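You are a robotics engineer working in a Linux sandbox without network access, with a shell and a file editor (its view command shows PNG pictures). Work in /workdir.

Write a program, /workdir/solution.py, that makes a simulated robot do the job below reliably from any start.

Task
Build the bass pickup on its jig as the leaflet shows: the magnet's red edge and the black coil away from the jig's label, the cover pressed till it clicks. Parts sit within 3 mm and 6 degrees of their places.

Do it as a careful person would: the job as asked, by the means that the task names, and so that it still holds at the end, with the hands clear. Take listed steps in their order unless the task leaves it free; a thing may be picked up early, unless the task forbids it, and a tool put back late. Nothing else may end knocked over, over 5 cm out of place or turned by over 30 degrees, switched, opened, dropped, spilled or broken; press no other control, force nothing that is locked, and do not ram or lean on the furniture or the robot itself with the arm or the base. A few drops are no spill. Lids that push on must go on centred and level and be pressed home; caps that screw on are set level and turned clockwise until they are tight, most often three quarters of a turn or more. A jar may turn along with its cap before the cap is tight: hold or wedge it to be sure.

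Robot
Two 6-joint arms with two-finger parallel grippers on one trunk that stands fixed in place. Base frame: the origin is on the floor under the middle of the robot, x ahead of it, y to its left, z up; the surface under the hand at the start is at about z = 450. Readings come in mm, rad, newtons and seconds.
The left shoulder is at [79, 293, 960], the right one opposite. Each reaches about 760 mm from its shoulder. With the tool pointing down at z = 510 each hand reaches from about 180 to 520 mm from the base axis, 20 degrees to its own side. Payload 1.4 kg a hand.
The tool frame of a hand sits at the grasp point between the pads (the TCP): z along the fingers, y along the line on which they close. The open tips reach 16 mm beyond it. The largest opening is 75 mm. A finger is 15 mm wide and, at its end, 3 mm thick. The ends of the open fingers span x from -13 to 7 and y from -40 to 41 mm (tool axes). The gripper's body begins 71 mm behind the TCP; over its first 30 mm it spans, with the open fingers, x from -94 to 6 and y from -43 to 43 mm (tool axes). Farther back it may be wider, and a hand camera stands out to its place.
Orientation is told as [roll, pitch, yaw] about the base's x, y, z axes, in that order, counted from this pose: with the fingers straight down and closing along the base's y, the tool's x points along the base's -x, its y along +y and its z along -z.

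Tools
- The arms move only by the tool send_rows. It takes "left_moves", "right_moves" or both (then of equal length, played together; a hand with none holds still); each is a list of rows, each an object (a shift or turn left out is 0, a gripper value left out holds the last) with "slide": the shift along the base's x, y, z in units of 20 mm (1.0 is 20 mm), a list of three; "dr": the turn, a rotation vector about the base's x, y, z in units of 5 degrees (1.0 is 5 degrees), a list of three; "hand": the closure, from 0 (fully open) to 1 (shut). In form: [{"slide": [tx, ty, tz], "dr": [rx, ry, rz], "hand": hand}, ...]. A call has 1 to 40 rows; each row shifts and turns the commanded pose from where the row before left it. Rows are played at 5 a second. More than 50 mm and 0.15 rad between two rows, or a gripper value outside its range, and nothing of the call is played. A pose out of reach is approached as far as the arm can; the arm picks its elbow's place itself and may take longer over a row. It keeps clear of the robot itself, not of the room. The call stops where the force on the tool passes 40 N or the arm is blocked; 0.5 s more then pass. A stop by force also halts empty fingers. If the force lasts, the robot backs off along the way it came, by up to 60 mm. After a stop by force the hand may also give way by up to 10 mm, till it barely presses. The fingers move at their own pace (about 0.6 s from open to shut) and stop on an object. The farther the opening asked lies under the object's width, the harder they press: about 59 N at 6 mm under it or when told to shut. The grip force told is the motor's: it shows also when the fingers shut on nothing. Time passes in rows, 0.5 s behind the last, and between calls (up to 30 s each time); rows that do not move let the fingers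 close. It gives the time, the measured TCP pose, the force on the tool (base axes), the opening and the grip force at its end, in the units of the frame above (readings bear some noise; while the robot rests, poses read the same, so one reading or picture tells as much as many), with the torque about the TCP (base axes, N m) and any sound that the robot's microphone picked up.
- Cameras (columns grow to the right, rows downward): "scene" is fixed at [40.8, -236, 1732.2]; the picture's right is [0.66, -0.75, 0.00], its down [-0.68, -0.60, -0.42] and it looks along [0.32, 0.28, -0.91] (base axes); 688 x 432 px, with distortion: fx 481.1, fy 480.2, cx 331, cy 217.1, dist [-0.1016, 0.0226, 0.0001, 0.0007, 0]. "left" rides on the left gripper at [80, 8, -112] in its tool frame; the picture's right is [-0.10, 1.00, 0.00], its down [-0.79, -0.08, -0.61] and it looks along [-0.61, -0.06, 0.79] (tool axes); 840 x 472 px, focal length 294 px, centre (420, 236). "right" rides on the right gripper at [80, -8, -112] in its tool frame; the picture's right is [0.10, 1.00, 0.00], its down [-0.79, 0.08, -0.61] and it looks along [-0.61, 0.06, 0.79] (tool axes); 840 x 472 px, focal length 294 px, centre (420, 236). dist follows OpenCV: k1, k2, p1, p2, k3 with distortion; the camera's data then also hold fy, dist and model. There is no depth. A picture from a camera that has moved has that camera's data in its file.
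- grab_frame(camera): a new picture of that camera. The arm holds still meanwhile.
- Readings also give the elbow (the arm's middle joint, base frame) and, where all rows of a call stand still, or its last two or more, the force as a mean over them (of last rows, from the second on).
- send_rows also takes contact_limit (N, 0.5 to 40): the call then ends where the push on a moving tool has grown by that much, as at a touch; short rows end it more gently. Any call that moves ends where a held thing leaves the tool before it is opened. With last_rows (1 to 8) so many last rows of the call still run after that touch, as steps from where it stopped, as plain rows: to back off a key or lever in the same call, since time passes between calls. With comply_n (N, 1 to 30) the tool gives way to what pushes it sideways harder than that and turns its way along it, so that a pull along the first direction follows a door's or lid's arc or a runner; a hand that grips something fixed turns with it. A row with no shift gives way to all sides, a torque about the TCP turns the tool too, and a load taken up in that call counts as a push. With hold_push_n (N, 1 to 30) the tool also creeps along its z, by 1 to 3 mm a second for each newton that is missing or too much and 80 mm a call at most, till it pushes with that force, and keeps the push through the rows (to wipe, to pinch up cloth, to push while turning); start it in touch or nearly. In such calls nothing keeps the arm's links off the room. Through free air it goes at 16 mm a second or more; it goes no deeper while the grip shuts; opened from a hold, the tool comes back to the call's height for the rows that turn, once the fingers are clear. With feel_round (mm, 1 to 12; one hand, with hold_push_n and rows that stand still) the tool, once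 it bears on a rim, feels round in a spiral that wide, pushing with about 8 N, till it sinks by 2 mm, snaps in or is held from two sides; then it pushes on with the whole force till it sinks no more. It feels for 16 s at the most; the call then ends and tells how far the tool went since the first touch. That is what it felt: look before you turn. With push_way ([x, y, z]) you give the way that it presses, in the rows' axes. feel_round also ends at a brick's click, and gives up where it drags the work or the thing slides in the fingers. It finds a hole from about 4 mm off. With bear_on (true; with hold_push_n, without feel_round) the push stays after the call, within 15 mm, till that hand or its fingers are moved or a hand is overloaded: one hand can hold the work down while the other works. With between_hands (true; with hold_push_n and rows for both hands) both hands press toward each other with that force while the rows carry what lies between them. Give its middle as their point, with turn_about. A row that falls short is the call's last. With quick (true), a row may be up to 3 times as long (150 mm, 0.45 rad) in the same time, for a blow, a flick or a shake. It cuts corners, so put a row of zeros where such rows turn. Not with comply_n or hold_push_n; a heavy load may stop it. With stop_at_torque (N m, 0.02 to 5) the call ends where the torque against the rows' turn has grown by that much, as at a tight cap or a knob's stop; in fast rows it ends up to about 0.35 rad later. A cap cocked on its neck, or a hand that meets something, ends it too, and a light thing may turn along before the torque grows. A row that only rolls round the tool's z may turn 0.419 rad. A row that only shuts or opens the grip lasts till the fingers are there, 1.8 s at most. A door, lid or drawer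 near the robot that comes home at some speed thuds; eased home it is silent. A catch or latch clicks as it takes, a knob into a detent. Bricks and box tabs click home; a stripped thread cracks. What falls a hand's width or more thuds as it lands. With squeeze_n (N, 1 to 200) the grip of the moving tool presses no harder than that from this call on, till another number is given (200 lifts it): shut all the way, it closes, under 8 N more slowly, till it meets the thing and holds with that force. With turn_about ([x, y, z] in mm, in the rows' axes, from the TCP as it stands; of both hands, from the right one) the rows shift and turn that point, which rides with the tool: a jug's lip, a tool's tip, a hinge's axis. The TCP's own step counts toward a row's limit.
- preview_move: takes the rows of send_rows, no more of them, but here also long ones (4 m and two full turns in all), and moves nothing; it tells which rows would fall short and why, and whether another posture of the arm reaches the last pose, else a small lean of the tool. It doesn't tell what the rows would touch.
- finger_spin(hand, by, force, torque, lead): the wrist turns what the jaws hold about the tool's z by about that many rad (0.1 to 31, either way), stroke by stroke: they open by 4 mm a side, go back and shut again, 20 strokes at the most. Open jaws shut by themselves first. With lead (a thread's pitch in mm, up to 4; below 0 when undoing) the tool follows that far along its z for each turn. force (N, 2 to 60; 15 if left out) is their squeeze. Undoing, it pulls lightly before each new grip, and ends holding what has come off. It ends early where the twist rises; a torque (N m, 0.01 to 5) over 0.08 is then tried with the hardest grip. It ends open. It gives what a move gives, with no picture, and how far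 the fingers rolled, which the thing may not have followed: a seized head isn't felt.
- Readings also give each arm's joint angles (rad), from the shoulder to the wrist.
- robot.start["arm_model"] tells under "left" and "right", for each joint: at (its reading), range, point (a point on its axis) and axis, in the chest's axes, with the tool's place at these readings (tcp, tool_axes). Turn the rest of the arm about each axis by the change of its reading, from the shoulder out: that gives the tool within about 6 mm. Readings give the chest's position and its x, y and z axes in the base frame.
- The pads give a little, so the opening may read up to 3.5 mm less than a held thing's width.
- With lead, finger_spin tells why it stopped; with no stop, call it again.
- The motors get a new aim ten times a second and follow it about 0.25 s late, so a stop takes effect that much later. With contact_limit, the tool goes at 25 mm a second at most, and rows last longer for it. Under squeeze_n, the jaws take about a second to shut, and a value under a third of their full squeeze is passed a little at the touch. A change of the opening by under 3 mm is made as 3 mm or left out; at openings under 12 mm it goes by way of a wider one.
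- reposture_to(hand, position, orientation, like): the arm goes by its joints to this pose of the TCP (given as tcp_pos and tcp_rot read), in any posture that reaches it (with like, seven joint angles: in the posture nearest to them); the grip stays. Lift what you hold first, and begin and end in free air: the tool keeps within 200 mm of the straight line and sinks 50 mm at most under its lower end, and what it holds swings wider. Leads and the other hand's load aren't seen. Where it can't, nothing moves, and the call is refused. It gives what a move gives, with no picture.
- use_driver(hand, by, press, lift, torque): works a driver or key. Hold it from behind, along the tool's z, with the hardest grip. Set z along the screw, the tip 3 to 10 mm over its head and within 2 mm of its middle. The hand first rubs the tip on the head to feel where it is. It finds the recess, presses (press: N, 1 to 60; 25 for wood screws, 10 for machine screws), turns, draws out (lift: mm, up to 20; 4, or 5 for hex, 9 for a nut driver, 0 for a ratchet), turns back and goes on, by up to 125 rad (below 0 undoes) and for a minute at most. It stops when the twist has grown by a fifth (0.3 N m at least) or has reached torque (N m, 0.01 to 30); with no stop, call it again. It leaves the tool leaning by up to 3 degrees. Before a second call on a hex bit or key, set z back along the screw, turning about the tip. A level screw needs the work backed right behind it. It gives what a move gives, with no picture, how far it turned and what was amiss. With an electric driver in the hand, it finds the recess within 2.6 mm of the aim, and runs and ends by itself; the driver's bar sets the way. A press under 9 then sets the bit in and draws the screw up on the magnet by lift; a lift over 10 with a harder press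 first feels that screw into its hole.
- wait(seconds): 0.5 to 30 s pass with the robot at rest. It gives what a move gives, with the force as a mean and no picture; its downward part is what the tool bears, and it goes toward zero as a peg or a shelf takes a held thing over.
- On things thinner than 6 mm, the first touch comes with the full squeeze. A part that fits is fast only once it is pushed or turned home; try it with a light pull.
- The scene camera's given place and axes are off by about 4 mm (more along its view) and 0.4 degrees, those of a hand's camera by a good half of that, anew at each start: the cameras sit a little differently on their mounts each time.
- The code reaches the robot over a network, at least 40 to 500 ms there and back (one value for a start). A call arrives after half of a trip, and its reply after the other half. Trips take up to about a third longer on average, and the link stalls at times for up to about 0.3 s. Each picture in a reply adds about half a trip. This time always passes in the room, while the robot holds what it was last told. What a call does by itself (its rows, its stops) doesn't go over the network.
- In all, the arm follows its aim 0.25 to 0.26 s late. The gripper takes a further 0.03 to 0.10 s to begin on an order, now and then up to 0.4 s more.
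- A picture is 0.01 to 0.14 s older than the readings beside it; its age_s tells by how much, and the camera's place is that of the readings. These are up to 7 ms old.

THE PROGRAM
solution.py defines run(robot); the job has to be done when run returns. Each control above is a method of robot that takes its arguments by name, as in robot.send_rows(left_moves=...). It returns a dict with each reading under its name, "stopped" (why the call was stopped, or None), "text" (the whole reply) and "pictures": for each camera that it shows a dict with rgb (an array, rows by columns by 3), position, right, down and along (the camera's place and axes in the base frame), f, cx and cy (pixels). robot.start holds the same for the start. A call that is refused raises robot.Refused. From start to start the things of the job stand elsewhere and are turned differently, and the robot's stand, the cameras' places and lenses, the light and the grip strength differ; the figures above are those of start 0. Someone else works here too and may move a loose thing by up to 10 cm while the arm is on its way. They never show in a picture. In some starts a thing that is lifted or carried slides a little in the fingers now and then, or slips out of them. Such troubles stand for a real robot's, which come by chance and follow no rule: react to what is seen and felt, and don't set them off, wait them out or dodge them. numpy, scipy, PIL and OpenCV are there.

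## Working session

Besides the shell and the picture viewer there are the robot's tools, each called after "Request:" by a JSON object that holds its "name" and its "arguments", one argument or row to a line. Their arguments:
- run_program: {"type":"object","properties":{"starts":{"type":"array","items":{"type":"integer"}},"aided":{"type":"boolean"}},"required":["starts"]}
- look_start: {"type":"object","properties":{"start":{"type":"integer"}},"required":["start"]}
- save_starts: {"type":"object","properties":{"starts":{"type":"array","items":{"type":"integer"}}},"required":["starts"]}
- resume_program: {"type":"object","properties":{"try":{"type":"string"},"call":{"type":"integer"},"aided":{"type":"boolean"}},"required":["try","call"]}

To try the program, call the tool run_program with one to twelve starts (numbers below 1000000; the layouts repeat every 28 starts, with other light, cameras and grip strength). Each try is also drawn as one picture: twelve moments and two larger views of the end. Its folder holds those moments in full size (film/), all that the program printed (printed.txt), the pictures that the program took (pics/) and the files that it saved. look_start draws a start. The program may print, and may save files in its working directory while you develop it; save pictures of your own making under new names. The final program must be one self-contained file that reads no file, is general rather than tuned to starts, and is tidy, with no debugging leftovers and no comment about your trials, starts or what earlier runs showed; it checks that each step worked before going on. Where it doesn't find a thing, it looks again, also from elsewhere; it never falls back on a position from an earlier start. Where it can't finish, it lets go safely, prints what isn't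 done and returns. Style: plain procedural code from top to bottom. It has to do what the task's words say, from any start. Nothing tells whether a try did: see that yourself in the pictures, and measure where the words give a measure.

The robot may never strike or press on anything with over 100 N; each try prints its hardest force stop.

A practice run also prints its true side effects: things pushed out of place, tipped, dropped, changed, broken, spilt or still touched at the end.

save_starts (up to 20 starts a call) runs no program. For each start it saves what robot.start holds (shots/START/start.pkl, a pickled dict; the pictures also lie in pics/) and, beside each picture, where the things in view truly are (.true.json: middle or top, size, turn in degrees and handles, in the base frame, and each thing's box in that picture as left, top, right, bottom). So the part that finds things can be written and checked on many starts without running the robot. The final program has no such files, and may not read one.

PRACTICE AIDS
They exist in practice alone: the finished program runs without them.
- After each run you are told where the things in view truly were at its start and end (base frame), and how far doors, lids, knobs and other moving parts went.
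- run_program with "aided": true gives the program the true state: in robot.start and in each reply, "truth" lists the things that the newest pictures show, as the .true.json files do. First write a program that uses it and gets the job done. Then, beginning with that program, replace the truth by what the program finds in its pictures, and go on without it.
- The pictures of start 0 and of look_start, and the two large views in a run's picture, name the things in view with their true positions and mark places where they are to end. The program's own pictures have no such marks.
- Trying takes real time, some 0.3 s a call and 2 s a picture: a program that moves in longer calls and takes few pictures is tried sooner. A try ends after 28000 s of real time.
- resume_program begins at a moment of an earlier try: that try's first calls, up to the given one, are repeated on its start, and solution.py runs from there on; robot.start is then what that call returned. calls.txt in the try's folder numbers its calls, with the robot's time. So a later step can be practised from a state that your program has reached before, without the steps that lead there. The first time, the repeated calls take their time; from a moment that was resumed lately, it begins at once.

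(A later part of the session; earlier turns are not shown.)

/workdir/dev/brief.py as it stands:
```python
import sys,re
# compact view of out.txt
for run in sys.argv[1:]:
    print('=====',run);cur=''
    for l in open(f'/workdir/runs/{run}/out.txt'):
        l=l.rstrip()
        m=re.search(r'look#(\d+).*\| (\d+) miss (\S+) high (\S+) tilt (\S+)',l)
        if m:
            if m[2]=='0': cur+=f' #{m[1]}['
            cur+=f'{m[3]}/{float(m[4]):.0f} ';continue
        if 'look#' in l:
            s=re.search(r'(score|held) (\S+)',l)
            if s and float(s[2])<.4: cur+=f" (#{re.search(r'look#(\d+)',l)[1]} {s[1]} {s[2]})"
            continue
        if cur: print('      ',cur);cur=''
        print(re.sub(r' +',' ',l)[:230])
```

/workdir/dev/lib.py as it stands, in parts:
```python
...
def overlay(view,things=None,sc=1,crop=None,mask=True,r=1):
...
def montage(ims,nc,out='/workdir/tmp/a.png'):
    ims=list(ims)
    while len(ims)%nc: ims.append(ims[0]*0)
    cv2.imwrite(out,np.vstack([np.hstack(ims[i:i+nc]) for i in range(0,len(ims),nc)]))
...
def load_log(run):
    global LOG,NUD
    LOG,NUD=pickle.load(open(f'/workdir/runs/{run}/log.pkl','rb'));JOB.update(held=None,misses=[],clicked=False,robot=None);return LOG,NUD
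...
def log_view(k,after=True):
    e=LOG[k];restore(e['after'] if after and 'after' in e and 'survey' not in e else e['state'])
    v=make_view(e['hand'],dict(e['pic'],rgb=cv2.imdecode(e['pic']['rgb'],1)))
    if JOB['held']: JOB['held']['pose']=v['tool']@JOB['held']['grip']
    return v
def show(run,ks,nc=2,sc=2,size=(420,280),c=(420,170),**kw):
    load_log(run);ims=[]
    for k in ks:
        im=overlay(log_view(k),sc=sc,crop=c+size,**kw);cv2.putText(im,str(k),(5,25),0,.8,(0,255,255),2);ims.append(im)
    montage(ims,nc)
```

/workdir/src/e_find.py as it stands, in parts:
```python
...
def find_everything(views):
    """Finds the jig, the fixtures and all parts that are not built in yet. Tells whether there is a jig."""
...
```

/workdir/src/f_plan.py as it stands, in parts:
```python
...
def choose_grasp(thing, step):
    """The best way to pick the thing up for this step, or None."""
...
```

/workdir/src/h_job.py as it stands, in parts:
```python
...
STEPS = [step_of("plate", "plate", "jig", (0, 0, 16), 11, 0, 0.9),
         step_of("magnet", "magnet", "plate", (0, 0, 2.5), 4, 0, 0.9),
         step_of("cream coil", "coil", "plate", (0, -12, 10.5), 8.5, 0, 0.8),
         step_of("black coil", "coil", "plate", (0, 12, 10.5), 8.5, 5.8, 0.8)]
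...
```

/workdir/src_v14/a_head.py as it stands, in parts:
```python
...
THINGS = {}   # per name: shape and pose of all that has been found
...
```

```bash
cd /workdir && dmesg 2>/dev/null | grep -i -E "killed process|oom" | tail -3 | cut -c1-200; python dev/brief.py 021_start0 | tail -62 | cut -c1-150; python dev/brief.py 021_start7 | cut -c1-150 | grep -v -E "place True|pick True|dip True|enter True"
```

```text
 603 to ('black coil', True, '(407,-31) yaw137 lean-10')
        (#110 held 0.00) #111[5.7/6 4.1/-4 0.6/-0 0.5/-0 
 630 dip True 4.98 [-1.76 -2.26 -6.9 ] [-1.9, -3.3, 1.0]
        (#115 held 0.00)
 634 enter True [-0.3 -0.5 12.5 0.1 -0.1 -0. ] [-0.6, -1.9, 0.1]
 639 place True
 639 SEATED pole 2 True [ 0.2 -0. 1.7 -0. 0.1 -0. ]
 639 PLAN pole 3 right 0.85 (282,-107) yaw120 lean-5 tip [ 0. 0. 14.] skew 0.00 open 28
        #118[3.6/0 2.2/0  #120[3.7/0 1.4/0 1.1/0 
 670 pick True open 7.80 off [0.2 0. 0.4 0. 0.1 0. ]
 670 to ('black coil', True, '(410,-16) yaw-58 lean-5')
        #125[2.1/4 0.7/-0 0.2/-0 
 694 dip True 5.32 [-2.76 -1.88 -7.63] [-4.0, -2.9, 0.8]
        (#128 held 0.00)
 697 enter True [-0.1 0.7 14.5 -0.3 -0.3 0.4] [0.2, 0.3, 0.2]
 703 place True
 703 SEATED pole 3 True [-0.1 -0.1 -0.3 0.1 -0.1 -0. ]
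 703 PLAN pole 4 left 0.92 (345,81) yaw45 lean-5 tip [ 0. 0. 14.] skew 0.00 open 28
        #131[1.6/2  #132[2.7/2 0.9/1 
 737 pick True open 7.80 off [0.3 0. 0.6 0. 0.3 0. ]
 737 to ('black coil', True, '(409,7) yaw62 lean-5')
        #136[1.6/-0 0.9/1 0.6/0 0.7/0 0.4/1 
 766 dip True 6.21 [-2.85 2.33 -9.02] [-3.8, 2.5, 1.3]
        (#141 held 0.00)
 768 enter True [0.2 0.7 9. 0.1 0.3 0.1] [-1.6, 1.1, -0.5]
 774 place True
 774 SEATED pole 4 False [ 0.2 0.3 2.6 -0.5 0.3 -0. ]
 917 SURVEY#170 True {'rest': 0.78, 'cover': 0.73, 'ring': 0.77, 'pole 4': 0.46, 'pole 5': 0.42, 'pole 6': 0.4, 'pole 7': 0.39, 'pole 8': 0.39}
 917 PLAN pole 4 left 1.11 (534,225) yaw90 lean-5 tip [ 0. 0. 14.] skew 0.00 open 28
        (#171 score 0.29) #172[1.5/-0  #173[2.1/-2 1.9/-1 1.2/-2 0.3/2 0.7/-0 
 986 pick True open 8.00 off [ 0.4 0. -0.2 0. 0.2 0. ]
 986 to ('black coil', True, '(409,7) yaw62 lean-5')
        #180[0.4/2 
 1008 dip False 7.41 [ 0.41 -1.21 -1.34] [-5.3, 3.9, 7.0]
 1008 enter False [-1.5 -3.3 24.6 -0.5 0.1 0.2] [-5.3, 3.9, 7.0]
        #182[1.6/2 1.3/2 1.0/2 0.9/2 0.8/2 0.3/2 
 1039 dip False 7.42 [-0.46 -1.08 -1.45] [-4.2, 3.0, 6.0]
 1039 enter False [-1.6 -2.1 24.5 -0.4 0.3 -0.1] [-4.2, 3.0, 6.0]
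        #189[1.2/2 1.1/2 0.9/2 0.8/2 0.7/2 0.3/2 
 1071 dip False 7.26 [ 1.43 0.77 -0.98] [-1.2, 1.5, 7.0]
 1071 enter False [ 0.8 -3. 24.8 -0.2 0.3 0.2] [-1.2, 1.5, 7.0]
        #196[1.4/2 1.3/2 1.0/2 0.9/2 0.8/2 0.7/2 0.8/2 0.7/2 
 1107 dip False 7.25 [-0.86 -0.53 -1.54] [-4.7, 4.1, 5.8]
 1107 enter False [-1.1 -1.1 24.2 0.2 0.2 0.3] [-4.7, 4.1, 5.8]
        #205[1.4/2 1.2/2 1.2/2 1.0/2 1.0/2 1.1/2 1.1/2 1.1/2 1.1/2 1.1/2 1.0/2 1.0/2 1.0/2 0.9/2 
 1158 dip False 7.32 [ 0.08 0.19 -1.32] [-3.4, 2.5, 6.7]
 1158 enter False [-0.3 -1.4 24.5 0.1 -0.5 -0.1] [-3.4, 2.5, 6.7]
        #220[2.7/2 2.0/2 1.3/2 1.0/2 0.9/2 0.8/2 0.9/2 0.7/2 
 1195 dip False 7.34 [-0.59 -0.94 -1.05] [-5.2, 3.6, 7.0]
 1195 enter False [-1.5 -1.5 24.8 0.1 -0.6 -0.2] [-5.2, 3.6, 7.0]
 1198 place False
Traceback (most recent call last):
 File "solution.py", line 1698, in run
 try: _run(robot)
 ~~~~^^^^^^^
 File "solution.py", line 1636, in run
 if build_in(step):
 ~~~~~~~~^^^^^^
 File "solution.py", line 1618, in build_in
 raise RuntimeError("not placed")
RuntimeError: not placed

===== 021_start7
 0 !!CUT []
 1 !!CUT []
 138 SURVEY#27 True {'cover': 0.76, 'ring': 0.78, 'cream c': 0.55, 'black c': 0.73, 'plate': 0.8, 'rest': 0.83, 'pole 1': 0.53, 'pole 2': 0.46, 'pole 
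 138 PLAN plate right 2.00 (357,-21) yaw-39 lean11 tip [10. 0. 6.] skew 0.00 open 66
        #29[1.8/-0  #30[1.6/-1 1.4/-1 1.4/-1 1.0/-0 
 199 to ('jig', True, '(472,11) yaw92 lean15')
        #36[1.4/3 1.0/-4 1.3/-3 0.9/-4 1.2/-4 1.9/1 1.3/0 1.1/0 
 240 SEATED plate True [-0.1 0.5 0.6 0.1 0.2 0. ]
 376 SURVEY#73 True {'rest': 0.83, 'cover': 0.73, 'ring': 0.79, 'cream c': 0.55, 'black c': 0.75, 'magnet': 0.86, 'pole 1': 0.56, 'pole 2': 0.56, 'pol
 376 PLAN magnet right 6.23 (305,5) yaw-36 lean15 tip [4. 0. 3.] skew 15.00 open 36
        #75[1.0/-1  #76[2.0/0 1.0/0 
 428 to ('plate', True, '(472,18) yaw92 lean16')
        #80[0.8/-3 0.3/-2 
 456 SEATED magnet True [ 0.2 0.3 -1.1 0.1 0.5 0. ]
 456 PLAN cream coil right 8.77 (629,-165) yaw65 lean40 tip [-10. 0. 6.] skew 15.00 open 46
        #85[2.0/-2  #86[3.1/-2 0.4/-2 1.2/-1 0.7/2 0.5/-2 
 487 to ('plate', True, '(460,5) yaw92 lean40')
        #93[1.0/-4 0.5/-4 0.4/-2 
 515 SEATED cream coil True [-0.3 -0.1 0.4 0.9 0.1 0. ]
 515 PLAN black coil right 4.60 (543,-158) yaw62 lean20 tip [-10. 0. 9.] skew 0.00 open 41
        #99[2.7/-0  #100[3.0/-2 1.9/-2 0.3/-1 
 543 to ('plate', True, '(484,10) yaw92 lean20')
        #105[2.8/2 0.6/-4 0.6/-1 
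 568 SEATED black coil True [-0.3 0.5 -0.5 -0.6 -0.3 0.2]
 568 PLAN pole 1 left 2.44 (445,124) yaw90 lean-20 tip [ 0. 0. 15.] skew 0.00 open 28
        #111[2.1/2  #112[3.1/1 1.2/-4 1.1/-1 
        (#115 held 0.00)
 602 to ('black coil', True, '(479,-6) yaw-148 lean-21')
        (#116 held 0.00) #117[2.4/3 0.3/2 
        (#119 held 0.00)
 634 SEATED pole 1 True [ 0.1 0.1 -0.5 -0.4 0.2 0.1]
 634 PLAN pole 2 right 3.81 (612,-75) yaw15 lean30 tip [ 0. 0. 14.] skew 0.00 open 28
        #122[1.4/-4 0.9/18 0.6/-3  #125[1.6/-1 0.7/4 4.6/7 1.5/-4 1.6/7 0.6/-6 1.4/2 
 682 to ('black coil', True, '(480,9) yaw62 lean29')
        #134[1.4/3 1.0/0 0.5/-1 
        (#137 held 0.00)
 711 SEATED pole 2 False [-0.1 0.1 -2.2 0. -0.2 -0. ]
 847 SURVEY#166 True {'rest': 0.83, 'cover': 0.76, 'ring': 0.79, 'pole 2': 0.56, 'pole 3': 0.5, 'pole 4': 0.48, 'pole 5': 0.47, 'pole 6': 0.43, 'pole 
 847 PLAN pole 2 left 1.48 (537,125) yaw90 lean-10 tip [ 0. 0. 15.] skew 0.00 open 28
        #168[1.4/2  #169[3.8/-2 0.8/2 0.9/0 
        (#172 held 0.00)
 910 to ('black coil', True, '(485,19) yaw77 lean-10')
        (#173 held 0.00) #174[1.5/3 0.4/2 
 930 dip False 7.81 [-0.32 -0.28 -1.58] [-3.4, 1.7, 3.9]
 930 enter False [-0.8 -2.3 24.7 -0.7 -0. -0.3] [-3.4, 1.7, 3.9]
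        (#176 held 0.00) #177[1.9/1 0.4/2 
 948 dip False 6.95 [ 0.58 -0.05 -0.97] [-2.8, 1.3, 3.7]
 948 enter False [-0.2 -2.8 24.5 -0.9 0.2 -0.1] [-2.8, 1.3, 3.7]
        (#179 held 0.00) #180[0.9/2 1.1/2 1.1/2 1.0/2 1.0/2 0.3/1 
 974 dip False 6.88 [-0.45 -0.47 -0.56] [-1.4, 1.3, 4.1]
 974 enter False [-0.8 -1.8 24.8 -0.6 0.5 -0.1] [-1.4, 1.3, 4.1]
        (#186 held 0.00) #187[1.9/2 1.2/1 0.3/2 
 994 dip False 7.13 [ 0.38 0.61 -1.28] [-2.7, 1.8, 3.8]
 994 enter False [ 0. -2.4 24.3 -0.7 0.8 0.1] [-2.7, 1.8, 3.8]
        (#190 held 0.00) #191[3.3/4 1.9/3 0.9/3 0.5/2 
 1016 dip False 7.29 [ 0.15 -2.7 -1.25] [-2.3, 1.2, 3.2]
 1016 enter False [-3.1 -3.2 24.5 -1.3 1. -0.2] [-2.3, 1.2, 3.2]
        (#195 held 0.00) #196[2.0/6 1.9/1 1.6/2 1.7/2 0.3/2 
 1040 dip False 6.99 [ 0.57 -2.13 -0.89] [-1.8, 1.4, 5.2]
 1040 enter False [-2.3 -3.2 24.6 -1.2 1.2 0. ] [-1.8, 1.4, 5.2]
 1042 place False
Traceback (most recent call last):
 File "solution.py", line 1698, in run
 try: _run(robot)
 ~~~~^^^^^^^
 File "solution.py", line 1636, in run
 if build_in(step):
 ~~~~~~~~^^^^^^
 File "solution.py", line 1618, in build_in
 raise RuntimeError("not placed")
RuntimeError: not placed
```

```bash
cd /workdir && python -c "
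import sys;sys.path.insert(0,'dev')
from lib import *
show('021_start4',[203,207,217,221],2,2,(420,280),(420,190))"
```

```text
(no output)
```

View /workdir/tmp/a.png

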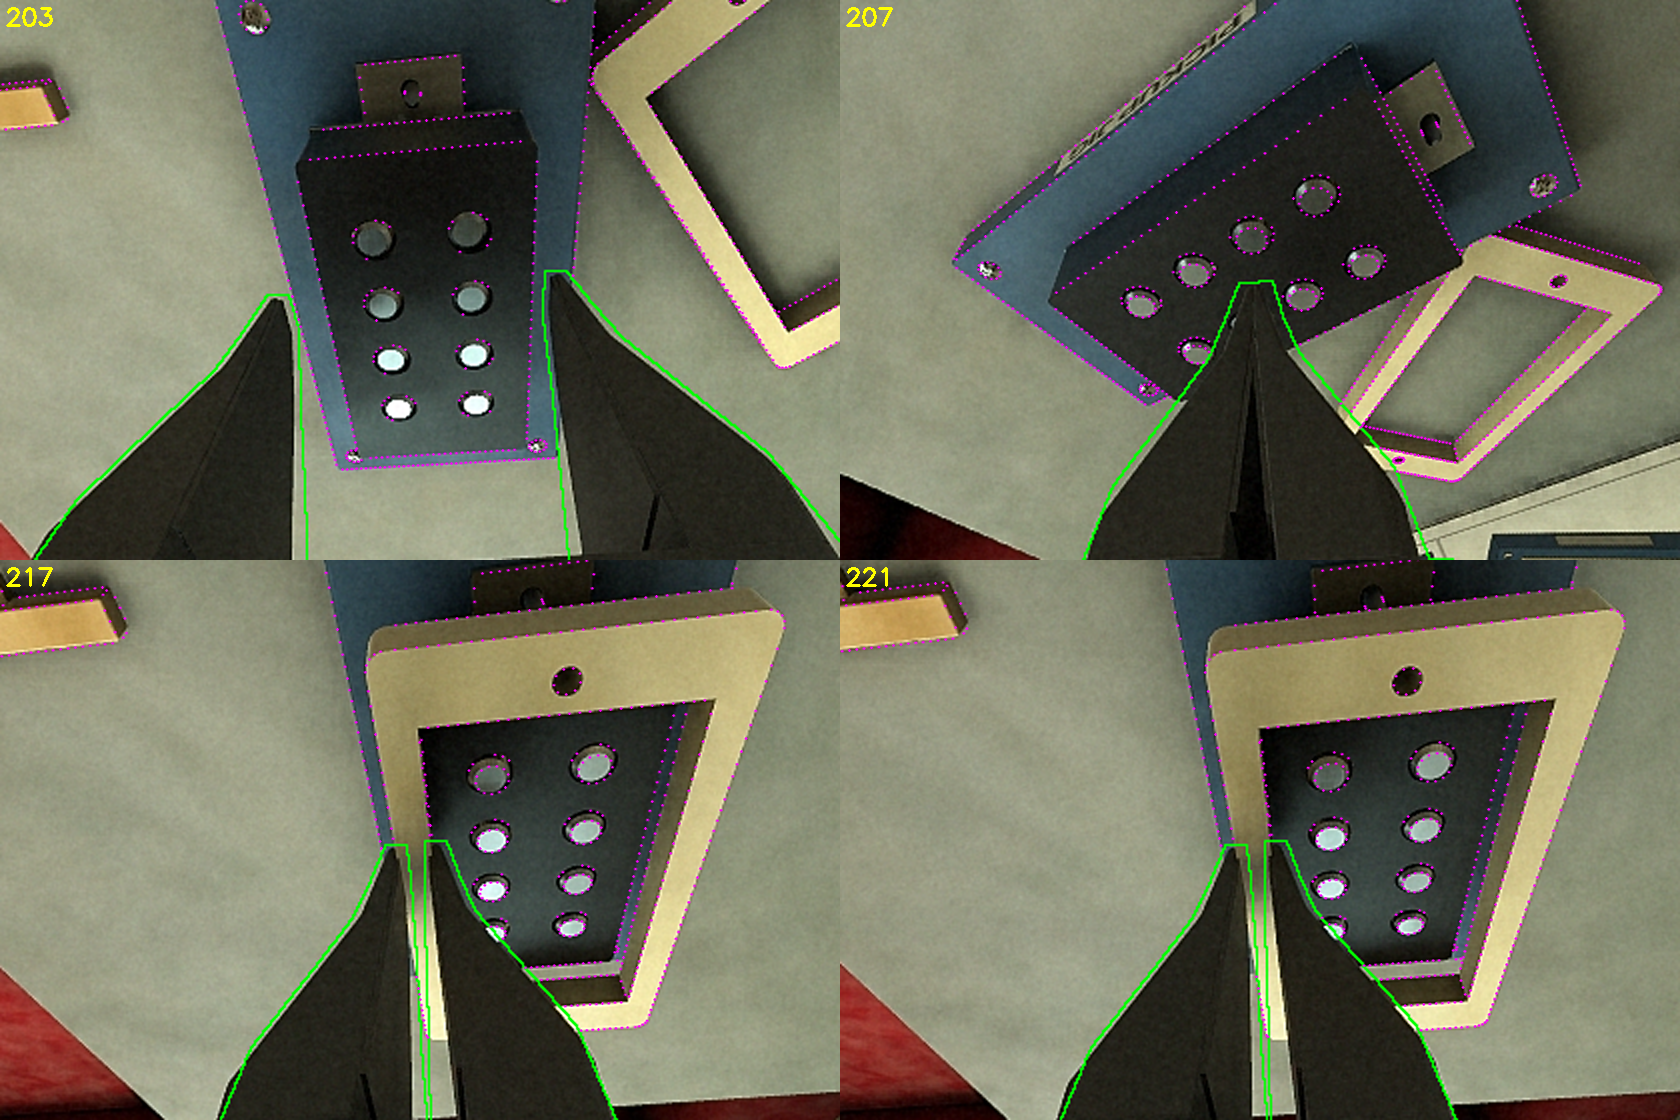

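```bash
cd /workdir && cat > tmp/m1.py <<'E'
import sys;sys.path.insert(0,'dev')
from lib import *
load_log('021_start4')
ims=[]
for k,c in ((203,(420,115)),(207,(470,125)),(207,(350,190)),(208,(420,200)),(210,(420,130)),(217,(440,270))):
    v=log_view(k)
    v['rgb']=(255*(v['rgb']/255)**.55).astype(np.uint8)
    im=overlay(v,sc=4,crop=c+(200,110),mask=False,r=1.3);cv2.putText(im,str(k),(5,25),0,.8,(0,255,255),2);ims.append(im)
montage(ims,2)
E
python tmp/m1.py
```

```text
(no output)
```

View /workdir/tmp/a.png

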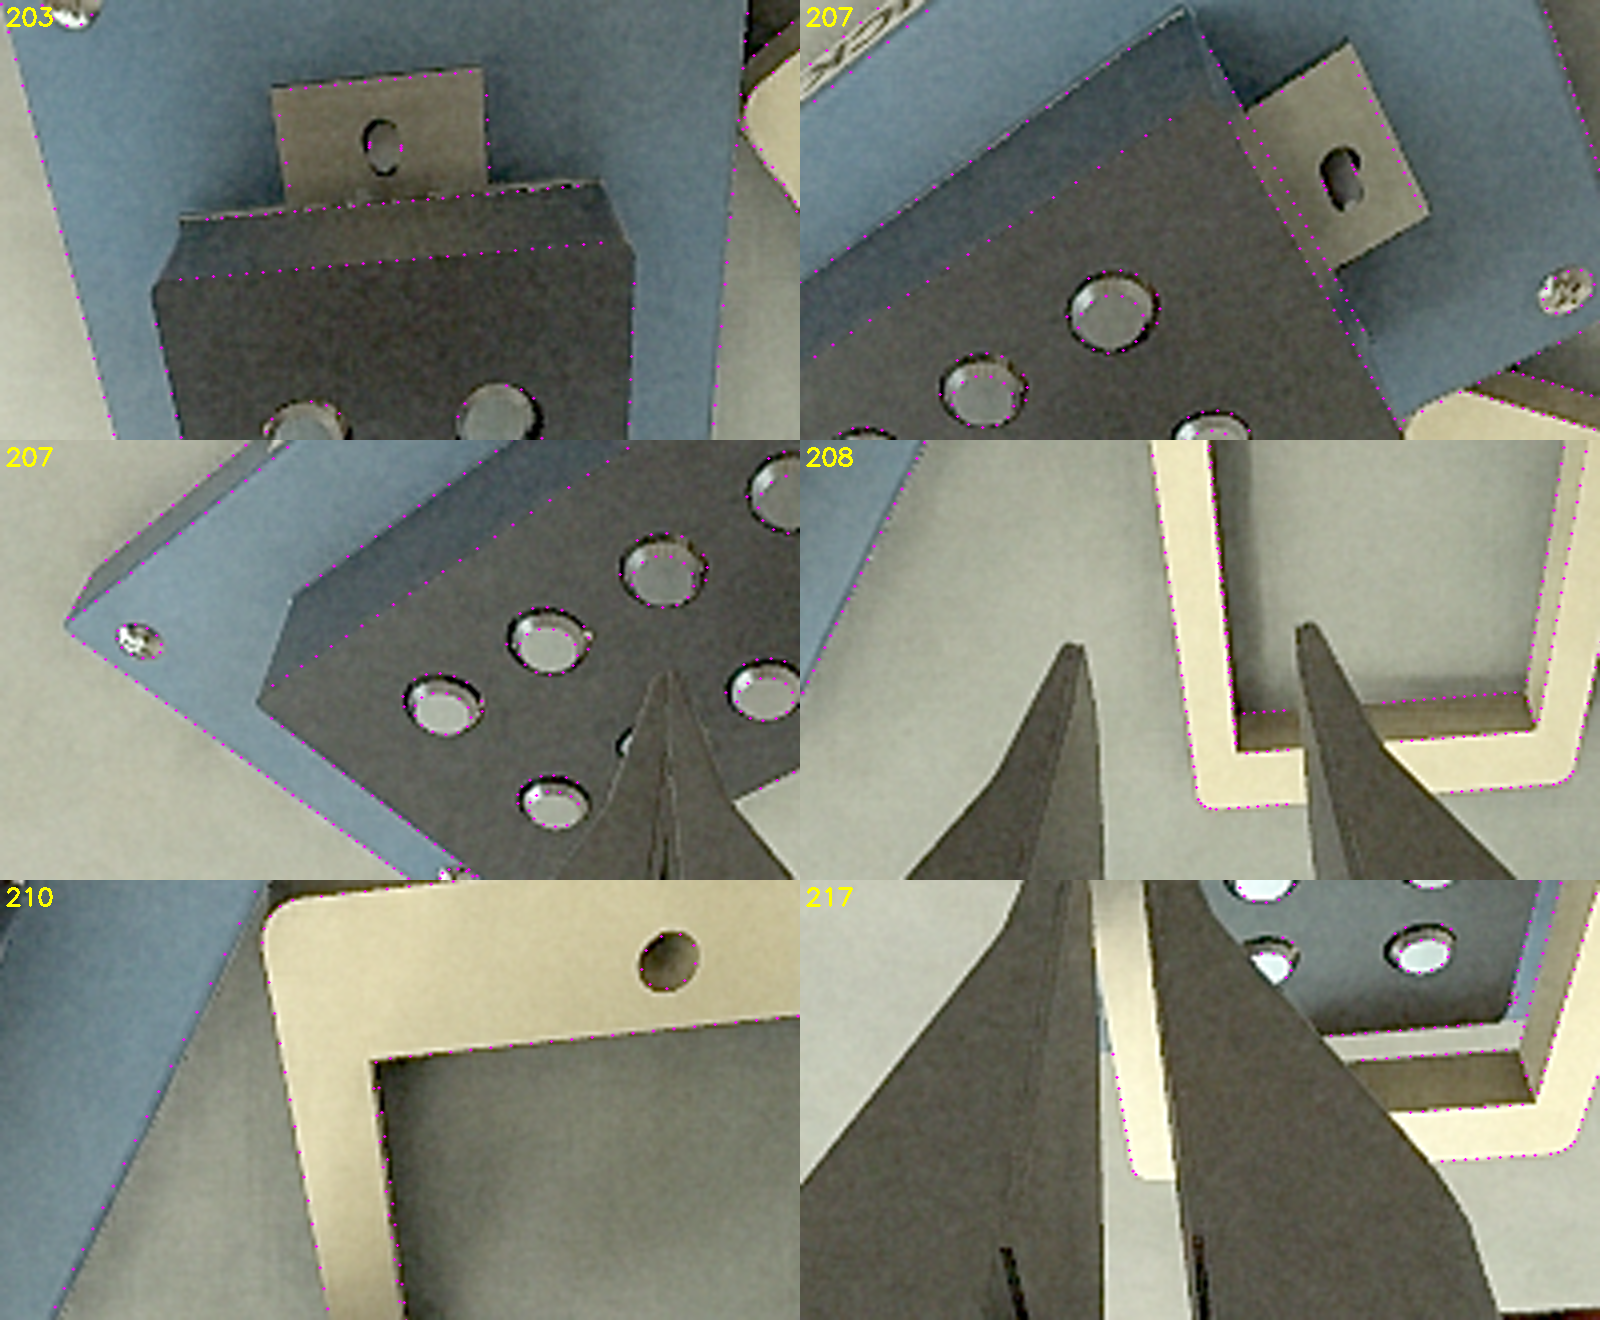

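```bash
cd /workdir && grep -a "  press" runs/021_start4/out.txt; ls runs/021_start4/pics | head -8; ls runs/021_start4/pics | wc -l; cat > dev/ed.py <<'E'
def sub(f,a,b,c=1):
    s=open(f).read()
    assert s.count(a)>=1,(f,a)
    assert c!=1 or s.count(a)==1,(f,a,s.count(a))
    open(f,'w').write(s.replace(a,b))
def between(f,a,b,new):
    s=open(f).read();i=s.index(a);j=s.index(b,i) if b else len(s)
    open(f,'w').write(s[:i]+new+s[j:])
A,B,C,D,F,P,G,J,H=['/workdir/'+x for x in 'src/a_head.py src/b_arm.py src/c_shapes.py src/d_vision.py src/e_find.py src/f_plan.py src/g_act.py src/h_job.py dev/hooks.py'.split()]
E
cat > tmp/p1.py <<'E'
import sys;sys.path.insert(0,'dev')
import lib
from lib import *
import cProfile,pstats,resource
cv2.setNumThreads(1)
L,_=load_log('021_start4')
V=[log_view(k,False) for k in range(28)]
for e in L: e['pic']=None
THINGS.clear()
pr=cProfile.Profile();pr.enable()
find_everything(V)
print('rss',resource.getrusage(0).ru_maxrss/1e3)
print({n:round(float(t.get('score',0)),2) for n,t in THINGS.items()})
pr.disable();pstats.Stats(pr).sort_stats('cumtime').print_stats(28)
lib.within_reach=lambda *a:True
pr=cProfile.Profile();pr.enable()
choose_grasp(THINGS['plate'],STEPS[0]);choose_grasp(THINGS['pole 1'],dict(STEPS[4],on='jig',at=(0,0,20)))
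pr.disable();pstats.Stats(pr).sort_stats('cumtime').print_stats(12)
E
OMP_NUM_THREADS=1 python tmp/p1.py | cut -c1-150 | grep -v "^$"
```

```text
 1168   press False [-0.08  0.96 -0.74] (421,61) yaw-31 lean10 ([0.8, -0.2, 5.3], [420.9, 60.2, 784.4]) ([3.7, -3.5, 11.5], [421.0, 60.1, 784.2]) ([2.5, -2.5, 13.9], [420.9, 60.3, 784.0]) ([3.2, -3.2, 16.5], [421.0, 60.6, 784.0]) ([2.2, -2.8, 18.3], [420.9, 60.5, 782.7]) ([1.1, -1.9, 20.7], [420.0, 60.7, 782.1]) ([1.8, -2.7, 23.5], [418.9, 61.9, 781.3]) ([-1.1, -1.2, 24.3], [418.8, 61.6, 781.2]) ([1.7, -2.5, 28.0], [418.7, 61.3, 781.0]) ([1.7, -2.7, 30.4], [417.5, 62.3, 776.8]) ([-0.1, -1.9, 30.7], [417.4, 62.3, 776.7]) ([-1.5, 0.4, 2.2], [421.0, 61.5, 783.5])
000_left.json
000_left.png
000_right.json
000_right.png
000_scene.json
000_scene.png
008_left.json
008_left.png
482
rss 1050.32
{'jig': 0.0, 'rack': 0.79, 'cover': 0.7, 'ring': 0.76, 'cream coil': 0.64, 'black coil': 0.68, 'magnet': 0.75, 'plate': 0.69, 'rest': 0.83, 'leaflet':
         4908885 function calls (4837729 primitive calls) in 42.965 seconds
   Ordered by: cumulative time
   List reduced from 364 to 28 due to restriction <28>
   ncalls  tottime  percall  cumtime  percall filename:lineno(function)
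        1    0.001    0.001   42.965   42.965 /workdir/src/e_find.py:321(find_everything)
      128    0.308    0.002   25.014    0.195 /workdir/src/d_vision.py:237(search)
     2962   11.992    0.004   23.920    0.008 /workdir/src/d_vision.py:226(edge_support)
        1    0.056    0.056   19.256   19.256 /workdir/src/e_find.py:65(find_jig)
       56    0.002    0.000   16.237    0.290 /workdir/src/d_vision.py:257(align_view)
        8    0.013    0.002   14.945    1.868 /workdir/src/e_find.py:171(find_part)
     2990    5.008    0.002    9.321    0.003 /workdir/src/d_vision.py:203(edge_map)
        4    0.170    0.042    5.332    1.333 /workdir/src/d_vision.py:161(adjust)
     3458    0.052    0.000    4.886    0.001 /workdir/src/d_vision.py:93(visible_edges)
        1    0.000    0.000    3.842    3.842 /workdir/src/e_find.py:303(find_poles)
       10    0.750    0.075    3.041    0.304 /workdir/src/e_find.py:137(likely_places)
   129851    2.977    0.000    2.977    0.000 {method 'reduce' of 'numpy.ufunc' objects}
     3465    0.232    0.000    2.943    0.001 /workdir/src/d_vision.py:82(in_sight)
      252    2.818    0.011    2.818    0.011 {GaussianBlur}
    17400    1.142    0.000    2.791    0.000 /workdir/src/d_vision.py:55(behind_boxes)
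       11    0.398    0.036    2.748    0.250 /workdir/src/e_find.py:126(bench_mosaic)
    13956    1.706    0.000    2.657    0.000 /workdir/src/d_vision.py:48(sample)
       58    0.013    0.000    1.920    0.033 /workdir/src/e_find.py:164(best_views)
        1    0.001    0.001    1.735    1.735 /workdir/src/e_find.py:313(map_bench)
     3459    0.130    0.000    1.679    0.000 /workdir/src/d_vision.py:64(facing_edges)
        1    0.003    0.003    1.562    1.562 /workdir/src/e_find.py:253(stray_votes)
      700    0.029    0.000    1.542    0.002 /workdir/src/e_find.py:110(from_above)
     1022    0.012    0.000    1.506    0.001 /workdir/src/d_vision.py:126(edge_equations)
        1    0.075    0.075    1.476    1.476 /workdir/src/e_find.py:193(find_leaflet)
       17    0.004    0.000    1.459    0.086 {built-in method builtins.sum}
       29    0.014    0.000    1.455    0.050 /workdir/src/e_find.py:256(<genexpr>)
         170116 function calls in 1.296 seconds
   Ordered by: cumulative time
   List reduced from 140 to 12 due to restriction <12>
   ncalls  tottime  percall  cumtime  percall filename:lineno(function)
        2    0.006    0.003    1.296    0.648 /workdir/src/f_plan.py:158(choose_grasp)
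       20    0.002    0.000    1.079    0.054 /workdir/src/f_plan.py:60(pose_cost)
       20    0.444    0.022    1.027    0.051 /workdir/src/f_plan.py:32(clearance)
        8    0.001    0.000    0.577    0.072 /workdir/src/f_plan.py:124(placing_cost)
        2    0.002    0.001    0.478    0.239 /workdir/src/f_plan.py:130(stopovers)
     2272    0.451    0.000    0.451    0.000 {method 'reduce' of 'numpy.ufunc' objects}
      352    0.001    0.000    0.379    0.001 {method 'all' of 'numpy.ndarray' objects}
       30    0.009    0.000    0.111    0.004 /workdir/src/f_plan.py:48(reach_cost)
        2    0.005    0.002    0.108    0.054 /workdir/src/f_plan.py:103(free_spots)
     5994    0.047    0.000    0.096    0.000 /workdir/src/a_head.py:33(spin)
     4536    0.011    0.000    0.090    0.000 /workdir/src/a_head.py:72(on_bench)
```

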